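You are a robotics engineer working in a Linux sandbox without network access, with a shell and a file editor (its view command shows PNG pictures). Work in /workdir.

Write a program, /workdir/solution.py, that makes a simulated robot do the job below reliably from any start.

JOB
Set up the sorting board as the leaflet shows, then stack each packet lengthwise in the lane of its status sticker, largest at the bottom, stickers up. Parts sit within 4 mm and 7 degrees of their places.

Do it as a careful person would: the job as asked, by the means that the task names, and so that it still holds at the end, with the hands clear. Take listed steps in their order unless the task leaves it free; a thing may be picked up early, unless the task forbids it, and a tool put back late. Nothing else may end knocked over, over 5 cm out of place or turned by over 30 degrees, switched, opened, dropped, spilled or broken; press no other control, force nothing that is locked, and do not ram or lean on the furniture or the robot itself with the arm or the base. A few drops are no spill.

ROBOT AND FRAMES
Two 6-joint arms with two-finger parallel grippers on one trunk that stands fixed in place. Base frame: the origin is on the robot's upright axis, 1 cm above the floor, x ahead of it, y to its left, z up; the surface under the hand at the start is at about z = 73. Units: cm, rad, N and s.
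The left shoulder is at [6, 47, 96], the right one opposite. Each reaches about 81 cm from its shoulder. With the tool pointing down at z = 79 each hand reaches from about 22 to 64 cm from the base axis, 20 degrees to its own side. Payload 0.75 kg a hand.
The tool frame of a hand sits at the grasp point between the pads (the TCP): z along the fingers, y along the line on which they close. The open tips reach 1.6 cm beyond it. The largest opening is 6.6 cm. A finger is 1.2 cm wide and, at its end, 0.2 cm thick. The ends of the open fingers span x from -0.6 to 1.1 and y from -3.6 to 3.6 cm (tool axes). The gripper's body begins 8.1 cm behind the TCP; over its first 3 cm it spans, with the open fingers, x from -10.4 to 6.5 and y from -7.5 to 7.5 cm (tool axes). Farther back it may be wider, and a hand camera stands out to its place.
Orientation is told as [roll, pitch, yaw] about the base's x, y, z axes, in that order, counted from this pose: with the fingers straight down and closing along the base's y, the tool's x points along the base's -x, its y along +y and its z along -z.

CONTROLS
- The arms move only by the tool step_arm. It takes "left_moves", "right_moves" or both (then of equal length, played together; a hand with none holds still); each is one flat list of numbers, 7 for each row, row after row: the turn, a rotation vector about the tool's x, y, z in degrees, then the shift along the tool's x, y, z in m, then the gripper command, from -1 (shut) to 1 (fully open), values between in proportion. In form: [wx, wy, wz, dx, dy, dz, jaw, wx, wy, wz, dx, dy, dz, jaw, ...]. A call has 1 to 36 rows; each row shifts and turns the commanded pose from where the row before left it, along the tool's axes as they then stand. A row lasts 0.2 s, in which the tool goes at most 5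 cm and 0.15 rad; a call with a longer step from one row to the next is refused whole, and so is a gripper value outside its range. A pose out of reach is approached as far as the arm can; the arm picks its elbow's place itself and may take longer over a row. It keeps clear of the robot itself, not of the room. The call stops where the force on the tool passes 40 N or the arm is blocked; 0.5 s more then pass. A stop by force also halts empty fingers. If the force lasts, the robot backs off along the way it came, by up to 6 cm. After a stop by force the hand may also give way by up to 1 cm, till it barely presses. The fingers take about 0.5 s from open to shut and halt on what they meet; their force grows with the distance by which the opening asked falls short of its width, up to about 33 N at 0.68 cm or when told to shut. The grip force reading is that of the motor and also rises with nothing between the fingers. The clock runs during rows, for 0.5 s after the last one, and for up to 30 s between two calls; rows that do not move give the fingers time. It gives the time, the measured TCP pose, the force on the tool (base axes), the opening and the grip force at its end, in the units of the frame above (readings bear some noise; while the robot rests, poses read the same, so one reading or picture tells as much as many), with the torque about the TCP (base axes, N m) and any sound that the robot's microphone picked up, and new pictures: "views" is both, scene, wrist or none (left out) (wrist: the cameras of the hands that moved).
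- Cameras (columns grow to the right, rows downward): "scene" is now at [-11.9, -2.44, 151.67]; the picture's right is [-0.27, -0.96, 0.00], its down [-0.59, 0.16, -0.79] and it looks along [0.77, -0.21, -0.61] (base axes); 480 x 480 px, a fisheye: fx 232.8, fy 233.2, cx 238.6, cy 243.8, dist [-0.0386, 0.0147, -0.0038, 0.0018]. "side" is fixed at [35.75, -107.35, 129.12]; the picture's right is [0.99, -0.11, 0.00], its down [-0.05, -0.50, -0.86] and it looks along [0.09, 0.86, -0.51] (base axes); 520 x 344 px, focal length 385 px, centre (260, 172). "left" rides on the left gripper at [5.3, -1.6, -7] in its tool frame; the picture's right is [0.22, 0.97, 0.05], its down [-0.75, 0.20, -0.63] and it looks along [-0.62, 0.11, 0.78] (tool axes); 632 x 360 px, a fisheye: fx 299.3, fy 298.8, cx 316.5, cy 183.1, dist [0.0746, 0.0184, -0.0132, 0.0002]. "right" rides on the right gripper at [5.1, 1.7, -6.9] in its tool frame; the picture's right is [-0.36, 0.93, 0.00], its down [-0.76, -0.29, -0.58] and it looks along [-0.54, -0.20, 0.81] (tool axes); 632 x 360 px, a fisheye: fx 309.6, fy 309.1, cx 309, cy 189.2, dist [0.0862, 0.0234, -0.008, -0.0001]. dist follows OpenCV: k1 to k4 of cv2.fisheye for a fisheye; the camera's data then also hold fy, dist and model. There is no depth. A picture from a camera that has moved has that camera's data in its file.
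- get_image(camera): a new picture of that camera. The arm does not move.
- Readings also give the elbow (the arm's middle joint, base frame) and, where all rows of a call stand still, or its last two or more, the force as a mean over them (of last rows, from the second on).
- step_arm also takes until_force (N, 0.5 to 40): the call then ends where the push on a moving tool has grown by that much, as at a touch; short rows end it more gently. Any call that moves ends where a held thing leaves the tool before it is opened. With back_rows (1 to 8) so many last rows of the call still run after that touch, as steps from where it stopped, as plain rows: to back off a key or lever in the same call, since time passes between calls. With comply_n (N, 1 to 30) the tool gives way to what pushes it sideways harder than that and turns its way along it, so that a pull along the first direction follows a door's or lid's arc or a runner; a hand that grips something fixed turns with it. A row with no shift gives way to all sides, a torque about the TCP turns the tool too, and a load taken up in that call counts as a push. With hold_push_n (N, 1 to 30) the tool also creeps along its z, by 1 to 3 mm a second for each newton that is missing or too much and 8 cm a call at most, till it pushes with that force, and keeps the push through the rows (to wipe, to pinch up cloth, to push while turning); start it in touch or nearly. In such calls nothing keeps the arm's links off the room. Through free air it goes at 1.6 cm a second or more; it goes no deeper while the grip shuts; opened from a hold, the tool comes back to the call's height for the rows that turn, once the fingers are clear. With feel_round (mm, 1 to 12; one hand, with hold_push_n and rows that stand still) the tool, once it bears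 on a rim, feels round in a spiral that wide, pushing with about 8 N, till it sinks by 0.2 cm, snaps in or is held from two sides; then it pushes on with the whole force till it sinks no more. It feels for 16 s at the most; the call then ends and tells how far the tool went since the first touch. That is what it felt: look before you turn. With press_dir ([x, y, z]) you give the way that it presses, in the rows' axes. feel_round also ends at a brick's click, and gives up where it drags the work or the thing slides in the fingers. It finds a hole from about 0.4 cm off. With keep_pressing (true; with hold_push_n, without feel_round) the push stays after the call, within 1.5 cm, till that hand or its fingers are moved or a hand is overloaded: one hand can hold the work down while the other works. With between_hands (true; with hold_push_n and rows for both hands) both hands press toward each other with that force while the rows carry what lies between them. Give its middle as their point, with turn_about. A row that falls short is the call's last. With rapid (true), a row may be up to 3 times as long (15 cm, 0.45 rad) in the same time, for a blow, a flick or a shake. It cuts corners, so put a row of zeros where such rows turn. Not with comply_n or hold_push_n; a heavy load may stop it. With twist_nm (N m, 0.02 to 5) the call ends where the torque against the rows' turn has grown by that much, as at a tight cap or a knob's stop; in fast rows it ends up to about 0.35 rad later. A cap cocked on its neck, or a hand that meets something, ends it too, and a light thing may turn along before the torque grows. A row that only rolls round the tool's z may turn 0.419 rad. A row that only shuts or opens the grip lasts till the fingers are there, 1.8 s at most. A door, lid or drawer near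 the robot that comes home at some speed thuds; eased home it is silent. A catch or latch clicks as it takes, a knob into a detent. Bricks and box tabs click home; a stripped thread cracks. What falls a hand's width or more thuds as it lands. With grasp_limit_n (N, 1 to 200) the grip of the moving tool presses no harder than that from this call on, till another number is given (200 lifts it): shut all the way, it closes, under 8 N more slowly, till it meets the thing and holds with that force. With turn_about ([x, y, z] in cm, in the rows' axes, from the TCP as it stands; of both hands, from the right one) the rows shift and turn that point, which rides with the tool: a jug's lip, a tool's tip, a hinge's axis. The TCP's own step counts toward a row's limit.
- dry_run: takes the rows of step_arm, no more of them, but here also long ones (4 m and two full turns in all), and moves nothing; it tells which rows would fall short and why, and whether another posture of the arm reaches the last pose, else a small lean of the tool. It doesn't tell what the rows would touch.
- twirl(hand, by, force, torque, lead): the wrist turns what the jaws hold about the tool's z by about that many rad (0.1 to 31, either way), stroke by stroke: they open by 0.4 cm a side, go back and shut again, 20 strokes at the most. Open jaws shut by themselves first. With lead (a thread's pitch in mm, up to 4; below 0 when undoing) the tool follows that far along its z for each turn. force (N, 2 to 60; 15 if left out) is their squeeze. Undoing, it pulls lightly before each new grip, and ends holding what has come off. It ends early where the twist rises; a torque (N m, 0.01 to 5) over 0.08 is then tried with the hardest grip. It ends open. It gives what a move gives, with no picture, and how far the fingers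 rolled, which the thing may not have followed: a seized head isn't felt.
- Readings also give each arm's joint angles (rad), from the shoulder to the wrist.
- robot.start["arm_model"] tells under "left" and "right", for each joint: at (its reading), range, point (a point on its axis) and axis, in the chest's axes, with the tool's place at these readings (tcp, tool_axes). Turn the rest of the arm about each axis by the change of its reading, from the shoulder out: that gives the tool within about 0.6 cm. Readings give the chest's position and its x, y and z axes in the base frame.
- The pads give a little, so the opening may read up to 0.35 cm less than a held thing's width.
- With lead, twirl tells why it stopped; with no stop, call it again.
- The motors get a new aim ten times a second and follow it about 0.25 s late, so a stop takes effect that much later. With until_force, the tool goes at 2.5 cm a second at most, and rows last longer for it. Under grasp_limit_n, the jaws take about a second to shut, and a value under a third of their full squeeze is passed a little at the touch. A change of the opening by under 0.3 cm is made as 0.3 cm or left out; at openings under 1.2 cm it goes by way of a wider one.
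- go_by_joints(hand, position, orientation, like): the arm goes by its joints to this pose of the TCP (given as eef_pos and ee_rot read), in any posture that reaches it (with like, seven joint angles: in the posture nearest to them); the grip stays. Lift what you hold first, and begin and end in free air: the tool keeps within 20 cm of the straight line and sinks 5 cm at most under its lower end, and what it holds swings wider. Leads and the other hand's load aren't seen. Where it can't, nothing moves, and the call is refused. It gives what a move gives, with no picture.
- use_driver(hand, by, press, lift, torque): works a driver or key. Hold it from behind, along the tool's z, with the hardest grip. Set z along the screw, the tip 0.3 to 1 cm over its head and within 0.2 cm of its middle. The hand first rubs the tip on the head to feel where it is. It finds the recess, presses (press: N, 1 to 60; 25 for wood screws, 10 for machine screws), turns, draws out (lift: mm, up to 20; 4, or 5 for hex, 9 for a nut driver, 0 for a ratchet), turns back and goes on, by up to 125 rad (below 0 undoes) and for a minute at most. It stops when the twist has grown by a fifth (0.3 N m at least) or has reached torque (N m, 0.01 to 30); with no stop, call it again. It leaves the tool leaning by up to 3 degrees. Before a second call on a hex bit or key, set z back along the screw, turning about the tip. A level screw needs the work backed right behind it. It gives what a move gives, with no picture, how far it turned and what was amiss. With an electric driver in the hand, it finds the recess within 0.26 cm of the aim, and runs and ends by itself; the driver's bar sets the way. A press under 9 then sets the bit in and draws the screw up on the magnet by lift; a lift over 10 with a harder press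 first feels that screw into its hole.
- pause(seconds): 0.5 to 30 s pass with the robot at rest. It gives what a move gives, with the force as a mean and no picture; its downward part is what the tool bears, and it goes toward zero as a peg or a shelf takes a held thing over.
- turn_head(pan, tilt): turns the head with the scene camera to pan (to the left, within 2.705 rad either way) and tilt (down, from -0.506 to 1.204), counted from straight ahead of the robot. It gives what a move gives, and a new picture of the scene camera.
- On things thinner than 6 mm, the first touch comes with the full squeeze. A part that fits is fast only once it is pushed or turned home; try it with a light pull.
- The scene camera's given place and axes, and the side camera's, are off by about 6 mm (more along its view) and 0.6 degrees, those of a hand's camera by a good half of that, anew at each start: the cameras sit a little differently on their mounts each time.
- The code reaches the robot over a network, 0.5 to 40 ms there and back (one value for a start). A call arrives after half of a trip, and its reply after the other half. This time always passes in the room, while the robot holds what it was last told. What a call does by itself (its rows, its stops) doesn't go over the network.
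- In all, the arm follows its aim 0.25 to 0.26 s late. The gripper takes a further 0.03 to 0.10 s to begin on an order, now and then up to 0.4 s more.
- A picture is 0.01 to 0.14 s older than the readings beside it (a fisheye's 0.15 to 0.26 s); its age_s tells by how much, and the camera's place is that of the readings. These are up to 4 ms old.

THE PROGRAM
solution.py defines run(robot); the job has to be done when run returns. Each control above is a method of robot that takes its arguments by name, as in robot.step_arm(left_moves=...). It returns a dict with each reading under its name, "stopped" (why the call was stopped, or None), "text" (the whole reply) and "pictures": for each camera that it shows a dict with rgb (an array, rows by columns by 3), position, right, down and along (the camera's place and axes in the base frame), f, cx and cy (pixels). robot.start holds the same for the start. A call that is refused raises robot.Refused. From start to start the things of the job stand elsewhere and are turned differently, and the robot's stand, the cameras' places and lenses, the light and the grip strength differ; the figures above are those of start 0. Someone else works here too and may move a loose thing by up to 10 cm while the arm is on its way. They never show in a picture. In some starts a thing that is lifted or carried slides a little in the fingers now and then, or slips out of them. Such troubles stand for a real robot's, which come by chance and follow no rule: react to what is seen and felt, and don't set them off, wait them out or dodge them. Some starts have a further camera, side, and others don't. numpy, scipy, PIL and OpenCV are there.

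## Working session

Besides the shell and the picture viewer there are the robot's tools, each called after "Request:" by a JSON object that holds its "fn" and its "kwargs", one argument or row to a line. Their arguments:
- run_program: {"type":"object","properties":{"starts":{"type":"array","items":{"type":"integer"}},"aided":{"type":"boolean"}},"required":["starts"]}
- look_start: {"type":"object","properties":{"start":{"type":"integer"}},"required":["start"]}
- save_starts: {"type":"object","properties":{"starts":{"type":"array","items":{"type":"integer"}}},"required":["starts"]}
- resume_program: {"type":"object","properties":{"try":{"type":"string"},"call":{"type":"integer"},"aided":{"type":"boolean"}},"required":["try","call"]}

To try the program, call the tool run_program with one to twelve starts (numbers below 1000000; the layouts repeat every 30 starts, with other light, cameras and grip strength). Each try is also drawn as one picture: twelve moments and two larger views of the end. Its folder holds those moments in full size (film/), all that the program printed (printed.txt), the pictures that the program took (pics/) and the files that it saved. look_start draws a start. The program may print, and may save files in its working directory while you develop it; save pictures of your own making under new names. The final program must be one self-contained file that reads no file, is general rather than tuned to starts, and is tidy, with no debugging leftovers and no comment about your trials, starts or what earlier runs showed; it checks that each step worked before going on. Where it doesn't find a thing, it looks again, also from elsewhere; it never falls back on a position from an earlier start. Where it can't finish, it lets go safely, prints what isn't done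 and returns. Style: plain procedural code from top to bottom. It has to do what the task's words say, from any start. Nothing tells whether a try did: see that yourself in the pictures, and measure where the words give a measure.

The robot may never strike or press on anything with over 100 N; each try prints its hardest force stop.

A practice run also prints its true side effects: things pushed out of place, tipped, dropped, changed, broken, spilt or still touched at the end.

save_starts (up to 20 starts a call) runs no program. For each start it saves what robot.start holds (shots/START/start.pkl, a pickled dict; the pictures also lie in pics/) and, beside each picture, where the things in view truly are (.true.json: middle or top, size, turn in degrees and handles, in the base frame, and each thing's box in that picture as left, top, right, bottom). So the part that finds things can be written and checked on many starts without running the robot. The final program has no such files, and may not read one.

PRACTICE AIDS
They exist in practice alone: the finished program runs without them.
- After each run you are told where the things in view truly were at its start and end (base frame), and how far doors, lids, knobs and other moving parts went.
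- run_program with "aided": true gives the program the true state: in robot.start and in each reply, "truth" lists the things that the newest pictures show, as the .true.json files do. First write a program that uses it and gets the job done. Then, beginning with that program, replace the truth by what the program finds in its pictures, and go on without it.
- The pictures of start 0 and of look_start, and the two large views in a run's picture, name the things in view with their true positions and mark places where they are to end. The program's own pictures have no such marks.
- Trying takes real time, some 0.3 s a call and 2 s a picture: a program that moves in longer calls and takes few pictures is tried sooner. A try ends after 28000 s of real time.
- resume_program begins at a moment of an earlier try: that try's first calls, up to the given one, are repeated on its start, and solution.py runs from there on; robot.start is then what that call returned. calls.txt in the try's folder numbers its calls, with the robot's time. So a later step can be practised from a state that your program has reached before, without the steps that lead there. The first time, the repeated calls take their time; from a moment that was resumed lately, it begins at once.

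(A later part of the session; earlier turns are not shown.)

Request:
{"fn": "run_program", "kwargs": {
  "starts": [79,80,81,82,83,84]
}}

```text
start 79: the program ran to its end; ended at 1123 s after 461 calls; force stops 0; side effects: none; picture: runs/037_start79/film.png
truly, at the start (base frame, cm): short lane divider middle [30.0, 5.2, 76.4], turned -5.0 degrees; short lane divider middle [28.3, -13.8, 76.4], turned -4.0 degrees; short lane divider middle [38.5, 3.0, 76.4], turned -12.0 degrees; short lane divider middle [37.0, -17.8, 76.4], turned -8.0 degrees; yellow lane sign middle [57.2, -38.1, 77.2], turned -94.0 degrees; blue lane sign middle [62.4, 32.7, 77.2], turned -94.0 degrees; green lane sign middle [61.7, 23.0, 77.2], turned -94.0 degrees; red lane sign middle [56.5, -47.8, 77.2], turned -94.0 degrees; large done packet middle [37.5, -41.9, 76.1], turned 76.0 degrees; large problem packet middle [37.6, 17.7, 76.3], turned -95.0 degrees; large in process packet middle [34.7, -30.6, 76.2], turned 95.0 degrees; large pending packet middle [39.1, -52.3, 76.0], turned -96.0 degrees; medium pending packet middle [33.5, 31.4, 75.6], turned 76.0 degrees; medium problem packet middle [52.2, 19.1, 75.9], turned 69.0 degrees; medium done packet middle [36.0, 40.3, 75.7], turned 86.0 degrees; small in process packet middle [45.7, 28.2, 75.4], turned 16.0 degrees
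truly, at the end (base frame, cm): short lane divider middle [51.6, 2.6, 77.1], turned 86.0 degrees; short lane divider middle [50.2, -16.4, 77.1], turned -94.0 degrees; short lane divider middle [50.9, -6.9, 77.1], turned -94.0 degrees; short lane divider middle [49.5, -25.9, 77.1], turned -94.0 degrees; yellow lane sign middle [57.2, -38.1, 77.2], turned -94.0 degrees; blue lane sign middle [41.8, -1.6, 77.5], turned -94.0 degrees; green lane sign middle [41.1, -11.0, 77.5], turned -94.0 degrees; red lane sign middle [40.4, -20.4, 77.5], turned -94.0 degrees; large done packet middle [37.5, -41.9, 76.1], turned 76.0 degrees; large problem packet middle [37.6, 17.7, 76.3], turned -95.0 degrees; large in process packet middle [34.7, -30.6, 76.2], turned 95.0 degrees; large pending packet middle [39.1, -52.3, 76.0], turned -96.0 degrees; medium pending packet middle [33.5, 31.4, 75.6], turned 76.0 degrees; medium problem packet middle [52.2, 19.1, 75.9], turned 69.0 degrees; medium done packet middle [36.0, 40.3, 75.7], turned 86.0 degrees; small in process packet middle [45.7, 28.2, 75.4], turned 16.0 degrees
Not done: large yellow packet is not in its place
Not done: large blue packet is not in its place
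Not done: large green packet is not in its place
Not done: large red packet is not in its place
Not done: medium yellow packet is not in its place
Not done: medium green packet is not in its place
Not done: medium red packet is not in its place
Not done: small yellow packet is not in its place
Not done: small blue packet is not in its place
Not done: small green packet is not in its place
Not done: small red packet is not in its place
Not done: yellow sign is not in its place

start 80: the program ran to its end; ended at 1633 s after 731 calls; force stops 0; side effects: none; picture: runs/037_start80/film.png
truly, at the start (base frame, cm): short lane divider middle [30.7, -0.1, 77.2], turned 6.0 degrees; short lane divider middle [33.7, -22.0, 77.2], turned -7.0 degrees; short lane divider middle [37.8, -0.8, 77.2], turned -13.0 degrees; short lane divider middle [41.1, -19.4, 77.2], turned -1.0 degrees; yellow lane sign middle [62.2, 22.2, 78.2], turned -87.0 degrees; blue lane sign middle [66.2, -39.4, 78.2], turned -87.0 degrees; green lane sign middle [61.7, 32.5, 78.2], turned -87.0 degrees; red lane sign middle [65.7, -48.7, 78.2], turned -87.0 degrees; large done packet middle [32.6, 35.7, 76.9], turned -173.0 degrees; large problem packet middle [37.1, 13.9, 77.1], turned -75.0 degrees; large in process packet middle [38.9, -45.0, 77.0], turned 91.0 degrees; large pending packet middle [43.8, -53.5, 76.8], turned -103.0 degrees; medium pending packet middle [35.9, 23.2, 76.4], turned 86.0 degrees; medium problem packet middle [48.0, 31.0, 76.7], turned 91.0 degrees; medium done packet middle [40.4, -34.7, 76.5], turned -95.0 degrees; small in process packet middle [57.1, -38.6, 76.2], turned 176.0 degrees
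truly, at the end (base frame, cm): short lane divider middle [54.5, 1.5, 78.1], turned -87.0 degrees; short lane divider middle [56.0, -28.8, 78.1], turned -87.0 degrees; short lane divider middle [55.0, -8.5, 78.1], turned -87.0 degrees; short lane divider middle [55.5, -18.7, 78.1], turned -87.0 degrees; yellow lane sign middle [44.4, 6.1, 78.5], turned -87.0 degrees; blue lane sign middle [44.8, -3.9, 78.5], turned -88.0 degrees; green lane sign middle [45.3, -14.0, 78.5], turned -87.0 degrees; red lane sign middle [45.8, -24.1, 78.5], turned 93.0 degrees; large done packet middle [55.4, -13.6, 77.8], turned -87.0 degrees; large problem packet middle [55.7, -23.7, 78.0], turned -88.0 degrees; large in process packet middle [54.9, -3.4, 77.9], turned -88.0 degrees; large pending packet middle [54.2, 6.5, 77.7], turned -87.0 degrees; medium pending packet middle [54.2, 6.7, 81.5], turned -87.0 degrees; medium problem packet middle [55.9, -23.7, 82.4], turned -87.0 degrees; medium done packet middle [55.4, -13.5, 81.8], turned -87.0 degrees; small in process packet middle [54.8, -3.4, 81.7], turned -86.0 degrees

start 81: the program ran to its end; ended at 1734 s after 784 calls; force stops 0; side effects: none; picture: runs/037_start81/film.png
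truly, at the start (base frame, cm): short lane divider middle [37.2, 6.0, 76.2], turned -3.0 degrees; short lane divider middle [37.7, -14.3, 76.2], turned 170.0 degrees; short lane divider middle [45.4, 9.8, 76.2], turned -11.0 degrees; short lane divider middle [44.9, -11.3, 76.2], turned -10.0 degrees; yellow lane sign middle [69.6, 35.2, 77.1], turned -89.0 degrees; blue lane sign middle [70.3, 24.4, 77.1], turned 88.0 degrees; green lane sign middle [67.2, -46.5, 77.1], turned 88.0 degrees; red lane sign middle [67.7, -36.4, 77.1], turned -92.0 degrees; large done packet middle [43.6, 40.8, 75.9], turned 85.0 degrees; large problem packet middle [42.3, 23.3, 76.1], turned -95.0 degrees; large in process packet middle [41.3, -30.6, 76.0], turned 92.0 degrees; large pending packet middle [41.2, -47.6, 75.8], turned -106.0 degrees; medium pending packet middle [46.5, -37.7, 75.4], turned 86.0 degrees; medium problem packet middle [62.2, 29.0, 75.7], turned -91.0 degrees; medium done packet middle [47.9, 30.8, 75.5], turned -104.0 degrees; small in process packet middle [61.3, 38.6, 75.2], turned 147.0 degrees
truly, at the end (base frame, cm): short lane divider middle [60.4, -5.6, 77.0], turned -92.0 degrees; short lane divider middle [59.4, -25.5, 77.0], turned 88.0 degrees; short lane divider middle [60.8, 4.4, 77.0], turned 87.0 degrees; short lane divider middle [59.9, -15.5, 77.0], turned -92.0 degrees; yellow lane sign middle [51.0, 9.8, 77.4], turned -92.0 degrees; blue lane sign middle [50.7, -0.2, 77.4], turned 88.0 degrees; green lane sign middle [50.2, -10.1, 77.4], turned 87.0 degrees; red lane sign middle [49.8, -20.1, 77.4], turned -93.0 degrees; large done packet middle [60.0, -10.6, 76.7], turned -93.0 degrees; large problem packet middle [59.7, -20.4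, 76.9], turned -93.0 degrees; large in process packet middle [60.4, -0.6, 76.8], turned -92.0 degrees; large pending packet middle [60.8, 9.3, 76.6], turned -92.0 degrees; medium pending packet middle [60.9, 9.3, 80.4], turned -92.0 degrees; medium problem packet middle [59.7, -20.5, 81.3], turned -92.0 degrees; medium done packet middle [60.0, -10.5, 80.7], turned -92.0 degrees; small in process packet middle [60.4, -0.8, 80.6], turned -92.0 degrees

start 82: the program ran to its end; ended at 1631 s after 731 calls; force stops 0; side effects: none; picture: runs/037_start82/film.png
truly, at the start (base frame, cm): short lane divider middle [30.9, 8.5, 75.7], turned -30.0 degrees; short lane divider middle [28.9, -12.9, 75.7], turned -10.0 degrees; short lane divider middle [39.7, 5.6, 75.7], turned -179.0 degrees; short lane divider middle [34.6, -18.1, 75.7], turned -39.0 degrees; yellow lane sign middle [57.1, -48.0, 76.5], turned 83.0 degrees; blue lane sign middle [56.1, -39.2, 76.5], turned -99.0 degrees; green lane sign middle [64.5, 22.1, 76.5], turned 83.0 degrees; red lane sign middle [64.6, 31.3, 76.5], turned -99.0 degrees; large done packet middle [28.9, -41.3, 75.4], turned -64.0 degrees; large problem packet middle [38.9, 21.0, 75.6], turned -83.0 degrees; large in process packet middle [46.2, -49.9, 75.5], turned -95.0 degrees; large pending packet middle [33.7, -31.4, 75.3], turned -78.0 degrees; medium pending packet middle [42.7, 28.8, 74.9], turned 89.0 degrees; medium problem packet middle [55.7, 18.3, 75.2], turned 94.0 degrees; medium done packet middle [46.5, -41.3, 75.0], turned 94.0 degrees; small in process packet middle [38.7, 40.4, 74.7], turned -95.0 degrees
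truly, at the end (base frame, cm): short lane divider middle [53.4, 2.5, 76.4], turned -97.0 degrees; short lane divider middle [51.2, -16.8, 76.4], turned -97.0 degrees; short lane divider middle [52.3, -7.2, 76.4], turned 83.0 degrees; short lane divider middle [50.0, -26.5, 76.4], turned 83.0 degrees; yellow lane sign middle [44.5, 8.5, 76.8], turned 83.0 degrees; blue lane sign middle [43.3, -1.2, 76.8], turned -96.0 degrees; green lane sign middle [42.2, -10.9, 76.8], turned 83.0 degrees; red lane sign middle [40.9, -20.5, 76.8], turned -97.0 degrees; large done packet middle [51.5, -12.1, 76.1], turned -97.0 degrees; large problem packet middle [50.5, -21.7, 76.3], turned -97.0 degrees; large in process packet middle [52.9, -2.5, 76.2], turned -97.0 degrees; large pending packet middle [53.9, 7.3, 76.1], turned -97.0 degrees; medium pending packet middle [54.0, 7.4, 79.7], turned -97.0 degrees; medium problem packet middle [50.6, -21.7, 80.6], turned -97.0 degrees; medium done packet middle [51.6, -12.2, 80.0], turned -97.0 degrees; small in process packet middle [52.9, -2.2, 79.9], turned -97.0 degrees

start 83: the program ran to its end; ended at 1500 s after 666 calls; force stops 0; side effects: none; picture: runs/037_start83/film.png
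truly, at the start (base frame, cm): short lane divider middle [34.7, 6.1, 76.1], turned -17.0 degrees; short lane divider middle [33.0, -15.7, 76.1], turned -14.0 degrees; short lane divider middle [41.6, 7.9, 76.1], turned 4.0 degrees; short lane divider middle [40.5, -16.4, 76.1], turned -8.0 degrees; yellow lane sign middle [62.1, -36.1, 77.0], turned -93.0 degrees; blue lane sign middle [66.4, 34.8, 77.0], turned -93.0 degrees; green lane sign middle [65.8, 24.6, 77.0], turned -93.0 degrees; red lane sign middle [61.5, -46.3, 77.0], turned -93.0 degrees; large done packet middle [41.9, 39.9, 75.8], turned -105.0 degrees; large problem packet middle [46.1, -51.3, 76.0], turned -86.0 degrees; large in process packet middle [35.3, -29.7, 75.9], turned 92.0 degrees; large pending packet middle [40.0, 23.1, 75.7], turned -98.0 degrees; medium pending packet middle [43.4, 31.7, 75.3], turned 76.0 degrees; medium problem packet middle [48.5, -42.4, 75.6], turned -83.0 degrees; medium done packet middle [56.3, 31.2, 75.4], turned 91.0 degrees; small in process packet middle [61.3, 39.7, 75.1], turned -122.0 degrees
truly, at the end (base frame, cm): short lane divider middle [55.3, -5.2, 76.9], turned -94.0 degrees; short lane divider middle [54.8, -15.3, 76.9], turned -94.0 degrees; short lane divider middle [56.0, 4.8, 76.9], turned 86.0 degrees; short lane divider middle [54.1, -25.2, 76.9], turned -94.0 degrees; yellow lane sign middle [46.3, 10.4, 77.3], turned -94.0 degrees; blue lane sign middle [45.7, 0.3, 77.3], turned -93.0 degrees; green lane sign middle [45.1, -9.6, 77.3], turned -94.0 degrees; red lane sign middle [44.5, -19.6, 77.3], turned -94.0 degrees; large done packet middle [54.8, -10.1, 76.6], turned -94.0 degrees; large problem packet middle [54.5, -20.1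, 76.8], turned -94.0 degrees; large in process packet middle [55.6, -0.1, 76.7], turned -94.0 degrees; large pending packet middle [56.2, 9.8, 76.5], turned -93.0 degrees; medium pending packet middle [56.2, 9.9, 80.3], turned -93.0 degrees; medium problem packet middle [54.4, -20.4, 81.2], turned -93.0 degrees; medium done packet middle [55.0, -10.2, 80.6], turned -94.0 degrees; small in process packet middle [55.6, -0.1, 80.5], turned -94.0 degrees

start 84: the program ran to its end; ended at 1557 s after 675 calls; force stops 0; side effects: none; picture: runs/037_start84/film.png
truly, at the start (base frame, cm): short lane divider middle [27.3, -5.2, 77.1], turned -4.0 degrees; short lane divider middle [23.8, -27.5, 77.1], turned -7.0 degrees; short lane divider middle [33.5, -7.4, 77.1], turned -9.0 degrees; short lane divider middle [31.6, -27.1, 77.1], turned 7.0 degrees; yellow lane sign middle [59.7, 21.6, 78.0], turned 85.0 degrees; blue lane sign middle [53.5, -57.0, 78.0], turned -97.0 degrees; green lane sign middle [52.2, -48.9, 78.0], turned 84.0 degrees; red lane sign middle [58.8, 12.0, 78.0], turned -95.0 degrees; large done packet middle [35.8, 9.4, 76.9], turned -122.0 degrees; large problem packet middle [51.1, 16.2, 77.0], turned -92.0 degrees; large in process packet middle [34.5, -44.8, 77.0], turned 75.0 degrees; large pending packet middle [29.3, -63.4, 76.8], turned -88.0 degrees; medium pending packet middle [32.4, 20.3, 76.4], turned 84.0 degrees; medium problem packet middle [44.3, 27.3, 76.7], turned -84.0 degrees; medium done packet middle [29.8, -54.1, 76.5], turned -117.0 degrees; small in process packet middle [55.0, 27.8, 76.2], turned 91.0 degrees
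truly, at the end (base frame, cm): short lane divider middle [48.2, -8.3, 77.9], turned -95.0 degrees; short lane divider middle [45.5, -36.5, 77.9], turned -96.0 degrees; short lane divider middle [47.3, -17.7, 77.9], turned -95.0 degrees; short lane divider middle [46.5, -27.1, 77.9], turned 85.0 degrees; yellow lane sign middle [39.3, -2.8, 78.3], turned 85.0 degrees; blue lane sign middle [38.4, -12.2, 78.3], turned 85.0 degrees; green lane sign middle [37.6, -21.5, 78.3], turned 85.0 degrees; red lane sign middle [36.7, -30.9, 78.3], turned -95.0 degrees; large done packet middle [46.8, -22.5, 77.6], turned -96.0 degrees; large problem packet middle [46.1, -31.9, 77.8], turned -96.0 degrees; large in process packet middle [47.8, -13.1, 77.7], turned -96.0 degrees; large pending packet middle [48.5, -3.6, 77.5], turned -96.0 degrees; medium pending packet middle [48.6, -3.6, 81.1], turned -95.0 degrees; medium problem packet middle [46.2, -31.8, 82.0], turned -96.0 degrees; medium done packet middle [46.7, -22.5, 81.4], turned -96.0 degrees; small in process packet middle [47.8, -13.0, 81.3], turned -96.0 degrees
```

```bash
cd /workdir; ls runs/037_start79 runs/037_start79/film; ls runs/037_start79/pics | wc -l; head -c 600 runs/037_start79/calls.txt; echo; cat dbg0.py | head -60; cat dbg5.py | head -80
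```

```text
runs/037_start79:
calls.txt
film
film.png
pics
printed.txt
solution.py

runs/037_start79/film:
00_0s.png
01_31s.png
02_63s.png
03_117s.png
04_170s.png
05_223s.png
06_339s.png
07_445s.png
08_635s.png
09_885s.png
10_982s.png
11_1123s.png
376
1 0.8 s go_by_joints
2 7.2 s step_arm
3 7.9 s go_by_joints
4 13.3 s step_arm
5 14.4 s turn_head
6 15.4 s pause
7 15.4 s get_image
8 21.9 s step_arm
9 21.9 s get_image
10 26.7 s step_arm
11 26.7 s get_image
12 31.1 s step_arm
13 31.1 s get_image
14 38.6 s step_arm
15 38.6 s get_image
16 46.7 s step_arm
17 49.0 s step_arm
18 49.1 s get_image
19 57.1 s step_arm
20 62.6 s step_arm
21 62.6 s get_image
22 70.6 s step_arm
23 73.2 s step_arm
24 73.2 s get_image
25 81.3 s step_arm
26 86.1 s step_arm
27 86.1 s get_image
28 94.2 s step_arm
29 95.7 s step_arm
30 95.8 s get_image
31 101.5 s step_arm
32 101
import pickle,time,glob,os
_o=open('o.txt','w',buffering=1)
np.set_printoptions(precision=2,suppress=True,linewidth=200)
def heading(T):
    return np.arctan2(T[1, 0], T[0, 0])


def rays(view, pixels):
    q = (np.asarray(pixels, float) - view["centre"]) / view["focal"]
    radius = np.linalg.norm(q, axis=-1, keepdims=True) + 1e-9
    angle = radius
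    for _ in range(8):
        angle = radius / np.polyval(view["lens"], angle ** 2)
    return np.concatenate([q / radius * np.sin(angle), np.cos(angle)], -1) @ view["T"][:3, :3].T


def on_level(view, pixels, height):
    ray, eye = rays(view, pixels), view["T"][:3, 3]
    return eye + ray * ((height - eye[2]) / np.minimum(ray[..., 2:], -0.02))


def say(*a): print(*a,file=_o)
def checkpoint(w):
    r={k:v for k,v in w['reading'].items() if k not in('pictures','truth')}
    pickle.dump({**w,'robot':None,'reading':r},open('ck_%.2f.pkl'%r['t'],'wb'))
def restore(robot):
    t=robot.start['t']
    if t<1: return None
    F=glob.glob('/workdir/runs/*/ck_*.pkl'); f=min(F,key=lambda f:abs(float(f.split('ck_')[1][:-4])-t))
    w=pickle.load(open(f,'rb')); say('restored',f,t,np.subtract(w['reading']['left_eef_pos'],robot.start['left_eef_pos'])); w['robot']=robot; w['reading']=robot.start
    for p in w['parts']: p.setdefault('nudged',np.zeros(3))
    return w

_W={}; _V=[]; _F=open('fits.pkl','wb')
def _t(): return '%6.1f #%d'%(_W['w']['reading']['t'],_W['robot'].n)
def _d(a):
    if isinstance(a,dict) and 'name' in a: return a['name']
    if isinstance(a,dict) and 'offsets' in a: return a['hand']
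    if isinstance(a,dict) and 'take' in a: return 'move(%s -> %s at %s yaw %.0f last %s c%.1f)'%(_d(a['take']),_d(a['leave']),a['T'][:3,3].round(1),heading(a['T'])/DEG,a['last'],a['cost'])
    if isinstance(a,dict) and 'grasp' in a: g=a['grasp']; return '%s[l%.0f tip%s r%.0f c%.1f]'%(a['hand'][0],np.arcsin(np.clip(g[1,2],-1,1))/DEG,apply(g,TIP).round(1),a.get('roll',0)/DEG,a['cost'])
    if a is None or isinstance(a,(bool,np.bool_,int,str)): return str(a)
    if isinstance(a,float): return '%.2f'%a
    if isinstance(a,np.ndarray) and a.shape==(3,): return str(a.round(1))
    return ''
def _wrap(name,pre=False,extra=None):
    f=globals().get(name)
    if f is None: return
    def g(*a,**k):
        if pre: say(_t(),'>',name,*filter(None,map(_d,a[1:])))
        n=_W['robot'].n; r=f(*a,**k)
        say(_t(),' ',name,*([] if pre else filter(None,map(_d,a[1:]))),'=',_d(r),extra(a,r,_W['robot'].n-n) if extra else '')
        if (name=='lower' and not r) or name=='look_around':
            _W['bad']=_W.get('bad',0)+1
            if _W['bad']>_BAD: raise _Stop('trouble')
        return r
    globals()[name]=g
class _Robot:
    def __init__(s,r): s.r=r; s.n=0; s.p=0; s.start=r.start; s.Refused=r.Refused
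    def __getattr__(s,k):
        def f(**kw):
            s.n+=1
            if time.time()-_T0>_LIMIT: raise _Stop('time')
            try: r=getattr(s.r,k)(**kw)
            except s.Refused as e: say('REFUSED',k,e); raise
            if r.get('stopped'): say(_t(),'STOPPED',r['stopped'])
            for l in r.get('text','').split('\n'):
                if 'sound' in l.lower() or 'heard' in l.lower(): say(_t(),'SOUND',l)
            return r
        return f
def _pack(views): return [{**v,'rgb':cv2.imencode('.jpg',v['rgb'],[1,97,cv2.IMWRITE_JPEG_SAMPLING_FACTOR,cv2.IMWRITE_JPEG_SAMPLING_FACTOR_444])[1],'free':cv2.imencode('.png',v['free'])[1],'paint':cv2.imencode('.png',v['paint'])[1]} for v in views]
_find_lost=find_lost
def find_lost(w,views,low,high):
    lost=[p for p in w['parts'] if p['T'] is None]
    if lost: pickle.dump({'w':{**w,'robot':None,'reading':None},'views':_pack(views),'low':low,'high':high},open('lost_%d.pkl'%_W['robot'].n,'wb'))
    _find_lost(w,views,low,high)
    for p in lost: say(_t(),'FOUND' if p['T'] is not None else 'LOST',p['name'],*([] if p['T'] is None else [p['T'][:3,3],'up',p['T'][2,:3]]))
_fit_part=fit_part
def fit_part(w,views,part,T,modes):
    r=_fit_part(w,views,part,T,modes)
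    if w['table'] is not None:
        n=len(_V); _V.append(0); d=twist_between(T,r['T'])
        say(_t(),'   fit%d'%n,part['name'],'v%d sup %.2f paint %.2f n %d'%(len(views),r['support'],r['paint'],r['count']),'mm',(d[:3]*10).round(1),'deg',(d[3:]/DEG).round(1))
        pickle.dump({'n':n,'t':w['reading']['t'],'name':part['name'],'T':T,'modes':modes,'fit':r,'scale':w['scale'],'board':w['board'],'poses':[p['T'] for p in w['parts']],
          'views':None if views is _W.get('views') else _pack(views)},_F); _F.flush(); _W['views']=views
    return r
def _err(a,r,n):
    d=twist_between(np.reshape(a[2],(-1,4,4))[-1],tool(a[0],a[1])); return 'calls %d mm %s deg %.1f F %s'%(n,(d[:3]*10).round(1),np.linalg.norm(d[3:])/DEG,np.round(a[0]['reading'][a[1]['hand']+'_wrist_force']))
def _seat(w,p):
    if p['T'] is None or p['seat'] is None: return 'unknown'
    m=pose(p['size'][2]/2*Z); d=(inverse(w['board'])@p['T']@m-p['seat']@m)[:3,3]; return 'seat mm %s deg %.1f'%((d*10).round(1),min(np.linalg.norm(twist_between(x,p['T'])[3:]) for x in ways_round(p,w['board']@p['seat']))/DEG)
for _n in ('take','carry','lower','look_around','search','put_down','clearing_move','inspect','hand_over','deliver','nudge'): _wrap(_n,True)
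for _n in ('plan_carry','go_to_see','let_go','pinch'): _wrap(_n)
_wrap('confirm',extra=lambda a,r,n:_seat(a[0],a[2]))
_wrap('settle',extra=_err); _wrap('glide',extra=_err)
_wrap('set_jaws',extra=lambda a,r,n:'open %.2f N %.1f'%(opening(a[0],a[1]),a[0]['reading'][a[1]['hand']+'_grasp_force']))
_plan_move=plan_move
def plan_move(w,*a):
    (_W.get("ckt")!=w["reading"]["t"]) and checkpoint(w); _W["ckt"]=w["reading"]["t"]; r=_plan_move(w,*a); say('\n'+_t(),'PLAN',*map(_d,a),_d(r)); return r
_make_world=make_world; _take_stock=take_stock; _run=run
def make_world(robot):
    w=restore(robot); _W['resumed']=bool(w); f=_make_world(robot) if not w else w
    if w:
        for p,q in zip(w['parts'],make_parts()): p.update({k:v for k,v in q.items() if k not in p or k in('edges','skin','boxes','opaque','rests')})
        w.setdefault('failures',[])
        if 'patch' in globals(): patch(w)
    _W['w']=f; return f
def take_stock(w):
    if _W['resumed']: return True
    r=_take_stock(w); say(_t(),'stock',r,'k %.3f'%w['scale'],w['board'][:3,3],'%.1f'%(heading(w['board'])/DEG),w['order'],'missing',[p['name'] for p in w['parts'] if p['T'] is None]); return r
def run(robot):
    _W['robot']=_Robot(robot); t0=time.time()
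    try: _run(_W['robot'])
```

View /workdir/runs/037_start79/film.png

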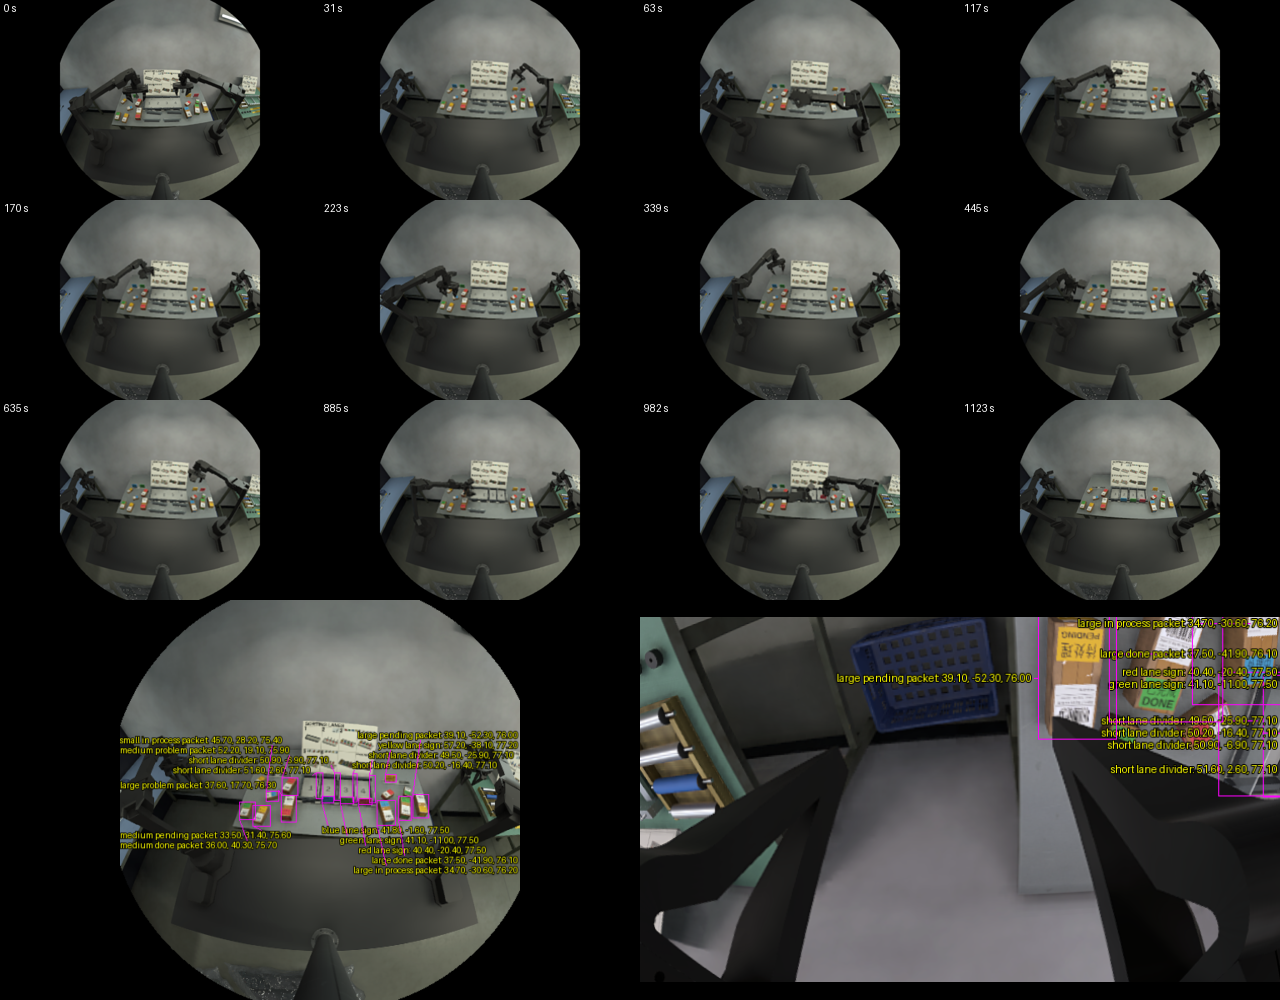

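```bash
cd /workdir && sed -n 60,159p src/10_geometry.py; cat src/60_find.py
```

```text
def twist_between(A, B):
    return np.r_[B[:3, 3] - A[:3, 3], turn_of(B[:3, :3] @ A[:3, :3].T)]


def unit(v):
    return v / (np.linalg.norm(v, axis=-1, keepdims=True) + 1e-12)


def block(x0, x1, y0, y1, z0, z1):
    """A box as (pose of its middle, size)."""
    low, high = np.array([x0, y0, z0], float), np.array([x1, y1, z1], float)
    return pose((low + high) / 2), np.abs(high - low)


def placed(boxes, T, scale):
    return [(T @ pose(B[:3, 3] * scale, B[:3, :3]), size * scale) for B, size in boxes]


def hidden(eye, points, boxes, margin=-0.02):
    """Which points have one of the boxes between themselves and the eye."""
    out = np.zeros(len(points), bool)
    for T, size in boxes:
        start = (eye - T[:3, 3]) @ T[:3, :3]
        ray = (points - eye) @ T[:3, :3]
        ray[np.abs(ray) < 1e-9] = 1e-9
        half = np.sign(ray) * (size / 2 + margin)
        enter, leave = ((-half - start) / ray).max(1), ((half - start) / ray).min(1)
        out |= (enter < leave) & (enter < 1) & (leave > 0)
    return out


def corners(box):
    return apply(box[0], CORNERS * box[1])


def gaps(pieces, boxes):
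    """Distance (a lower bound; negative in overlap) of each convex piece of 8 corners from each box."""
    frames, half = np.array([b[0] for b in boxes]), np.array([b[1] for b in boxes]) / 2
    local = (pieces[:, None] - frames[:, None, :3, 3]) @ frames[:, :3, :3]
    gap = (np.maximum(local.min(2), -local.max(2)) - half).max(2)
    piece, box = np.nonzero(gap < 2.5)
    near = local[piece, box]
    sides = near[:, [4, 2, 1, 3, 5, 7]] - near[:, [0, 0, 0, 2, 4, 6]]
    axes = np.concatenate([np.cross(sides[:, [0, 0, 0, 1, 1]], sides[:, [1, 2, 3, 2, 4]])]
                          + [np.cross(sides, axis) for axis in (X, Y, Z)], 1)
    axes = unit(axes + 1e-7)
    spans = axes @ near.transpose(0, 2, 1)
    apart = np.maximum(spans.min(2), -spans.max(2)) - (np.abs(axes) * half[box, None]).sum(2)
    gap[piece, box] = np.maximum(gap[piece, box], apart.max(1))
    return gap


def clearances(pieces, poses, boxes):
    """For each pose, the least gap between the pieces in that pose and the boxes, up to 4 cm."""
    out = np.full(len(poses), 4.0)
    middles = poses[:, None, :3, 3] + pieces.mean(1) @ np.swapaxes(poses[:, :3, :3], 1, 2)
    radii = np.linalg.norm(pieces - pieces.mean(1, keepdims=True), axis=2).max(1)
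    for T, size in boxes:
        distance = np.linalg.norm(np.maximum(np.abs(apply(inverse(T), middles)) - size / 2, 0), axis=2) - radii
        which, piece = np.nonzero((distance < out[:, None]) & (out[:, None] > -0.5))
        if len(which):
            moved = pieces[piece] @ np.swapaxes(poses[which, :3, :3], 1, 2) + poses[which, None, :3, 3]
            np.minimum.at(out, which, gaps(moved, [(T, size)])[:, 0])
    return out


# ---------------------------------------------------------------- cameras

def make_view(picture):
    axes = np.array([picture["right"], picture["down"], picture["along"]], float).T
    rgb = np.ascontiguousarray(picture["rgb"], np.uint8)
    return {"T": pose(picture["position"], Rotation.from_matrix(axes).as_matrix()),
            "focal": np.array([picture["f"], picture.get("fy", picture["f"])], float),
            "centre": np.array([picture["cx"], picture["cy"]], float) - 0.5,
            "lens": np.r_[np.asarray(picture["dist"], float)[::-1], 1.0],
            "rgb": rgb, "free": np.ones(rgb.shape[:2], np.uint8)}


def project(view, points):
    q = (points - view["T"][:3, 3]) @ view["T"][:3, :3]
    radius = np.hypot(q[..., 0], q[..., 1]) + 1e-9
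    angle = np.minimum(np.arctan2(radius, q[..., 2]), 1.45)
    stretch = angle * np.polyval(view["lens"], angle ** 2) / radius
    return view["centre"] + view["focal"] * q[..., :2] * stretch[..., None]


def sample(image, pixels, how=cv2.INTER_LINEAR):
    flat = np.asarray(pixels, np.float32).reshape(-1, 2)
    grid = np.resize(flat, (len(flat) // 512 + 1, 512, 2))
    values = cv2.remap(image, grid, None, how).astype(np.float32)
    return values.reshape((-1,) + image.shape[2:])[:len(flat)].reshape(pixels.shape[:-1] + image.shape[2:])


def in_sight(view, pixels, border=3):
    rows, columns = view["free"].shape
    inside = (pixels >= border).all(-1) & (pixels < np.array([columns, rows]) - border - 1).all(-1)
    return inside & (sample(view["free"], pixels, cv2.INTER_NEAREST) > 0)


# ---------------------------------------------------------------- finding parts

CELL = 0.5
# A paint, a range of its hue in degrees, and the least depth of colour in that range.
HUES = ((BROWN, -85, -36, 0.17), (0, -108, -81, 0.26), (0, -108, -73.5, 0.52), (0, -108, -66, 0.9),
        (1, 100, 181, 0.28), (2, -178, -112, 0.26), (3, -30, 35, 0.33), (3, -40, 0, 0.44), (3, -49, 0, 0.58))


def paints(rgb, white):
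    """The paint of each pixel, by its hue: an index into COLOURS, PLAIN or BROWN."""
    r, g, b = np.moveaxis(np.log(cv2.GaussianBlur(rgb, (0, 0), 0.8) * (white.mean() / white) + 8), -1, 0)
    hue, depth = np.arctan2(b - g, r - g) / DEG, np.hypot(r - g, b - g)
    out = np.full(hue.shape, PLAIN, np.uint8)
    for paint, low, high, least in HUES:
        out[(hue > low) & (hue < high) & (depth > least)] = paint
    return out


def gather_evidence(views, low, high):
    """For each cell of a block of space: the share of views that show each paint there, and the
    strength and doubled direction of the level edges on which the views agree."""
    x, y, levels = (np.arange(a, b, CELL) for a, b in zip(low, high))
    floor = np.stack(np.meshgrid(x, y, [0.0], indexing="ij"), -1)[:, :, 0]
    fine = (3 * len(y), 3 * len(x))
    votes = np.zeros((len(levels), len(x), len(y), 8), np.float32)
    relief = np.zeros((len(levels),) + fine[::-1], np.float32)
    for view in views:
        grey = np.log(view["rgb"].mean(2, np.float32) + 15)
        detail = np.tanh((cv2.GaussianBlur(grey, (0, 0), 0.8) - cv2.GaussianBlur(grey, (0, 0), 2.5)) / 0.05)
        for i, z in enumerate(levels):
            ray = view["T"][:3, 3] - floor - z * Z
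            pixels = project(view, floor + z * Z).astype(np.float32)
            weight = np.float32(in_sight(view, pixels) * np.clip(unit(ray)[..., 2] - 0.45, 0, 0.35))
            votes[i] += np.eye(8, dtype=np.float32)[cv2.remap(view["paint"], pixels, None, 0)] * weight[..., None]
            relief[i] += (cv2.remap(detail, cv2.resize(pixels, fine), None, cv2.INTER_LINEAR)
                          * cv2.resize(cv2.erode(weight, None), fine))
    for i in range(len(levels)):
        total = votes[i].sum(-1) + 0.1
        votes[i] /= total[..., None]
        dx, dy = np.gradient(cv2.GaussianBlur(relief[i] / cv2.resize(total + 0.3, fine), (0, 0), 0.7))
        tensor = cv2.GaussianBlur(np.dstack([dy * dy - dx * dx, -2 * dx * dy, dx * dx + dy * dy]), (0, 0), 1.5)
        votes[i, ..., 6:] = (tensor[..., :2] / (tensor[..., 2:] + 0.08 ** 2))[1::3, 1::3]
    return {"low": np.array(low), "cells": np.ascontiguousarray(votes.transpose(1, 2, 0, 3))}


def likeness(evidence, part, axes, places):
    """How well the evidence agrees with the part in each of many poses."""
    cells, edges, skin = evidence["cells"], part["edges"][::len(part["edges"]) // 70], part["skin"]

    def cells_of(rows, origins=places):
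        spots = np.tensordot(axes, rows[:, :3] * evidence["scale"], (2, 1)) + (origins - evidence["low"])[..., None]
        return np.ravel_multi_index(np.moveaxis((spots / CELL + 0.5).astype(int), 1, 0), cells.shape[:3], "clip")

    index, (u, v) = 8 * cells_of(edges), np.moveaxis(np.tensordot(axes[:, :2], edges[:, 3:6], (2, 1)), 1, 0)
    score = (cells.take(index + 6) * (u * u - v * v) + cells.take(index + 7) * 2 * u * v).mean(1)
    score -= 0.5 * ~evidence["open"].take(cells_of(part["size"] * [Z / 2], places + CELL * Z)[:, 0])
    if not part["colour"]:
        return score
    upward = np.maximum(axes[:, 2] @ skin[:, 3:6].T, part["kind"] == "sign")
    weight = skin[:, 7] * np.maximum(upward + 0.4 * (skin[:, 7] > 0), 0)
    agreement = (cells.take(8 * cells_of(skin) + skin[:, 6].astype(int)) * weight).sum(1)
    return 0.6 * score + agreement / np.maximum(weight, 0).sum(1)


def resting(world, part, axes):
    """How high the part's origin lies above its lowest corner, for one or many orientations."""
    points = np.concatenate([corners(box) for box in part["boxes"]]) * world["scale"]
    return -(axes[..., 2, :] @ points.T).min(-1)


def batches(count):
    """Slices of a long list, to keep the use of memory low."""
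    return [slice(i, i + 1000) for i in range(0, count, 1000)]


def guess_poses(world, evidence, part, rests, rough):
    """Likely poses, best first: on the table, or (rough) also tilted and on top of other things."""
    random, cells, count = world["random"], evidence["cells"], 4000 if part["colour"] and not rough else 20000
    skin = part["skin"]
    rows = skin[(skin[:, 7] > 0) & (skin[:, 6] != PLAIN)] if part["colour"] else part["edges"]
    floor = table_height(world) + RACK_PLATE * (part["kind"] == "sign") / 2
    axes = Rotation.from_euler("z", random.uniform(-np.pi, np.pi, count)).as_matrix() @ random.choice(rests, count)
    tilts = random.normal(size=(count, 3)) * [1, 1, 0] * rough * random.choice([0, 0.2, 0.5], (count, 1))
    axes = Rotation.from_rotvec(tilts).as_matrix() @ axes
    upward = (axes[some, 2] @ rows[:, 3:6].T * (part["kind"] == "packet") for some in batches(count))
    anchor = np.concatenate([rows[(up + 0.3 * random.random(up.shape)).argmax(1)] for up in upward])
    lever = np.einsum("nij,nj->ni", axes, anchor[:, :3] * world["scale"])
    channel = anchor[:, 6].astype(int) if part["colour"] else np.full(count, 6)
    places = np.zeros((count, 3))
    for c in np.unique(channel):
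        chance = (evidence["open"] * (cells[..., c] if c < 6 else np.linalg.norm(cells[..., 6:], axis=-1)) ** 4).ravel()
        picks = np.searchsorted(np.cumsum(chance, dtype=float)[:-1], random.random((channel == c).sum()) * chance.sum())
        places[channel == c] = evidence["low"] + CELL * np.transpose(np.unravel_index(picks, cells.shape[:3]))
    places -= lever
    for stride, keep in ((1.0, 60), (0.7, 40), (0.5, 30), (0.3, 20), (0.2, 20), (0, 12)):
        lowest = floor + resting(world, part, axes)
        places[:, 2] = np.maximum(places[:, 2], lowest) if rough else lowest
        score = np.concatenate([likeness(evidence, part, axes[some], places[some]) for some in batches(len(axes))])
        marks = np.c_[places, axes[..., 1] * (part["kind"] == "packet"), 2 * axes[..., 2]]
        best = distinct_best(score, marks, 1.3, keep)
        if not stride:
            return [(score[i], pose(places[i], axes[i])) for i in best]
        noise = random.normal(size=(len(best), 40, 6)) * stride * [1, 1, rough, 0.15 * rough, 0.15 * rough, 0.15]
        noise[:, 0] = 0
        places = np.repeat(places[best], 40, 0) + noise[..., :3].reshape(-1, 3)
        axes = Rotation.from_rotvec(noise[..., 3:].reshape(-1, 3)).as_matrix() @ np.repeat(axes[best], 40, 0)


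def paint_match(world, views, part, T, others):
    """The share of the part's visible skin that shows the right paint between its print; less if little is visible."""
    skin, right, seen = part["skin"][part["skin"][:, 7] > 0], 0, 0.3
    points = apply(T, skin[:, :3] * world["scale"])
    for view in views:
        eye, spots = view["T"][:3, 3], project(view, points[:, None] + 0.5 * CORNERS)
        facing = (unit(eye - points) * (skin[:, 3:6] @ T[:3, :3].T)).sum(1)
        weight = skin[:, 7] * np.maximum(facing - 0.1, 0) * in_sight(view, spots).all(1) * ~hidden(eye, points, others)
        right += weight @ np.minimum(2 * (sample(view["paint"], spots, cv2.INTER_NEAREST) == skin[:, 6:7]).mean(1), 1)
        seen += weight.sum()
    return right / seen


def stray_print(world, views, part, T):
    """The share of a sign's print that, in this pose, lies on the blank strip at its foot."""
    y, z = np.meshgrid(np.arange(-2.6, 2.7, 0.15), np.arange(0.5, 5.4, 0.15))
    stray, total = 0.0, 1.0
    for view in views:
        facing = unit(view["T"][:3, 3] - T[:3, 3]) @ T[:3, 0]
        face = np.dstack([0 * y + np.sign(facing) * SIGN_SIZE[0] / 2, y, z])
        pixels = project(view, apply(T, face * world["scale"]))
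        painted = in_sight(view, pixels) & (sample(view["paint"], pixels, 0) == COLOURS.index(part["colour"]))
        seen = cv2.erode(cv2.dilate(np.uint8(painted), np.ones((5, 5))), np.ones((9, 9)))
        grey = np.log(sample(view["rgb"], pixels).mean(2) + 10)
        strokes = cv2.morphologyEx(grey, cv2.MORPH_BLACKHAT, np.ones((7, 7)))
        ink = np.clip(strokes - 0.04, 0, 0.1) * seen * max(abs(facing) - 0.25, 0)
        stray, total = stray + ink[z < 1.9].sum(), total + ink.sum()
    return stray / total


def best_views(world, views, part, T, others, count=6):
    def worth(view):
        _, points, _, _, _ = edges_in_view(view, part["edges"][::5], T, world["scale"], part["opaque"], others)
        return len(points) / np.linalg.norm(view["T"][:3, 3] - T[:3, 3]) ** 1.5

    return sorted(views, key=worth, reverse=True)[:count]


def screens(world, part, T):
    """The opaque boxes that may hide some of a part in this pose."""
    boxes = placed(BOARD_BOXES[:-1], world["board"], world["scale"])
    for other in world["parts"]:
        if other is not part and other["T"] is not None:
            boxes += placed(other["opaque"], other["T"], world["scale"])
    near = gaps(apply(T, CORNERS * 2 * part["size"])[None], boxes)[0] < 12
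    return [box for box, keep in zip(boxes, near) if keep]


def fit_part(world, views, part, T, modes):
    """Fits a part's edges about a pose. "score" tells how well edges and paints agree; "rank" counts print too."""
    others = screens(world, part, T)
    views = best_views(world, views, part, T, others)
    fit = fit_edges(views, part["edges"], T, world["scale"], modes, part["opaque"], others)
    fit["paint"] = paint_match(world, views, part, fit["T"], others) if part["colour"] else 0.85
    fit["score"] = fit["support"] * max(fit["paint"], fit["support"] - 0.1) * (fit["count"] > 25)
    fit["rank"] = fit["score"] * (1 - stray_print(world, views, part, fit["T"]) if part["kind"] == "sign" else 1)
    return fit


def fit_any_way(world, views, part, T, modes):
    """Like fit_part, for a part that may be turned so that its outline looks much the same."""
    ways = [T, T @ HALF_TURN]
    if part["kind"] == "sign":
        ways = [T @ about(part["size"][2] * world["scale"] / 2 * Z, turn(k * np.pi / 2 * X)) for k in range(4)]
    return max((fit_part(world, views, part, way, modes) for way in ways), key=lambda fit: fit["rank"])


def is_vacant(world, part, T, slack):
    """Whether the part in this pose cuts no deeper than that into anything but a pocket."""
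    core = apply(T, (CORNERS * [1, 0.85, 1] + Z / 2) * part["size"] * world["scale"])
    return gaps(core[None], kit_boxes(world, part)[len(LANES):]).min() > -slack


def mark_open(world, evidence):
    """Notes which cells lie off all the things that are known."""
    shape = evidence["cells"].shape[:3]
    evidence.update(scale=world["scale"], open=np.ones(shape, bool))
    for box in kit_boxes(world):
        span = (corners((box[0], box[1] + 1.2)) - evidence["low"]) / CELL
        window = tuple(slice(*np.clip([int(a), int(b) + 2], 0, n)) for a, b, n in zip(span.min(0), span.max(0), shape))
        spots = evidence["low"] + CELL * np.moveaxis(np.mgrid[window], 0, -1)
        evidence["open"][window] &= (np.abs(apply(inverse(box[0]), spots)) > box[1] / 2 + [0.6, 0.6, 0.3]).any(-1)


def find_part(world, views, evidence, part, fallen=False):
    """The best fit of a part in the evidence, or None."""
    mark_open(world, evidence)
    guesses = guess_poses(world, evidence, part, part["rests"] if fallen else part["rests"][:1], fallen)
    guesses = [guess for guess in guesses if is_vacant(world, part, guess[1], 1.2)]
    tilt = 0.08 if fallen else 0.004
    modes = np.diag([0.3, 0.3, 0.2 + tilt, tilt, tilt, 0.07])
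    fits = [fit_part(world, views, part, T, modes)
            for score, T in guesses[:4 + 2 * fallen] if score > max(0.2, 0.75 * guesses[0][0])]
    if fallen:
        fits = [fit_any_way(world, views, part, fit["T"], modes) for fit in fits]
    fits = [fit for fit in fits if fit["paint"] > 0.3 and is_vacant(world, part, fit["T"], 0.45)]
    return max(fits, key=lambda fit: fit["rank"], default=None)
```

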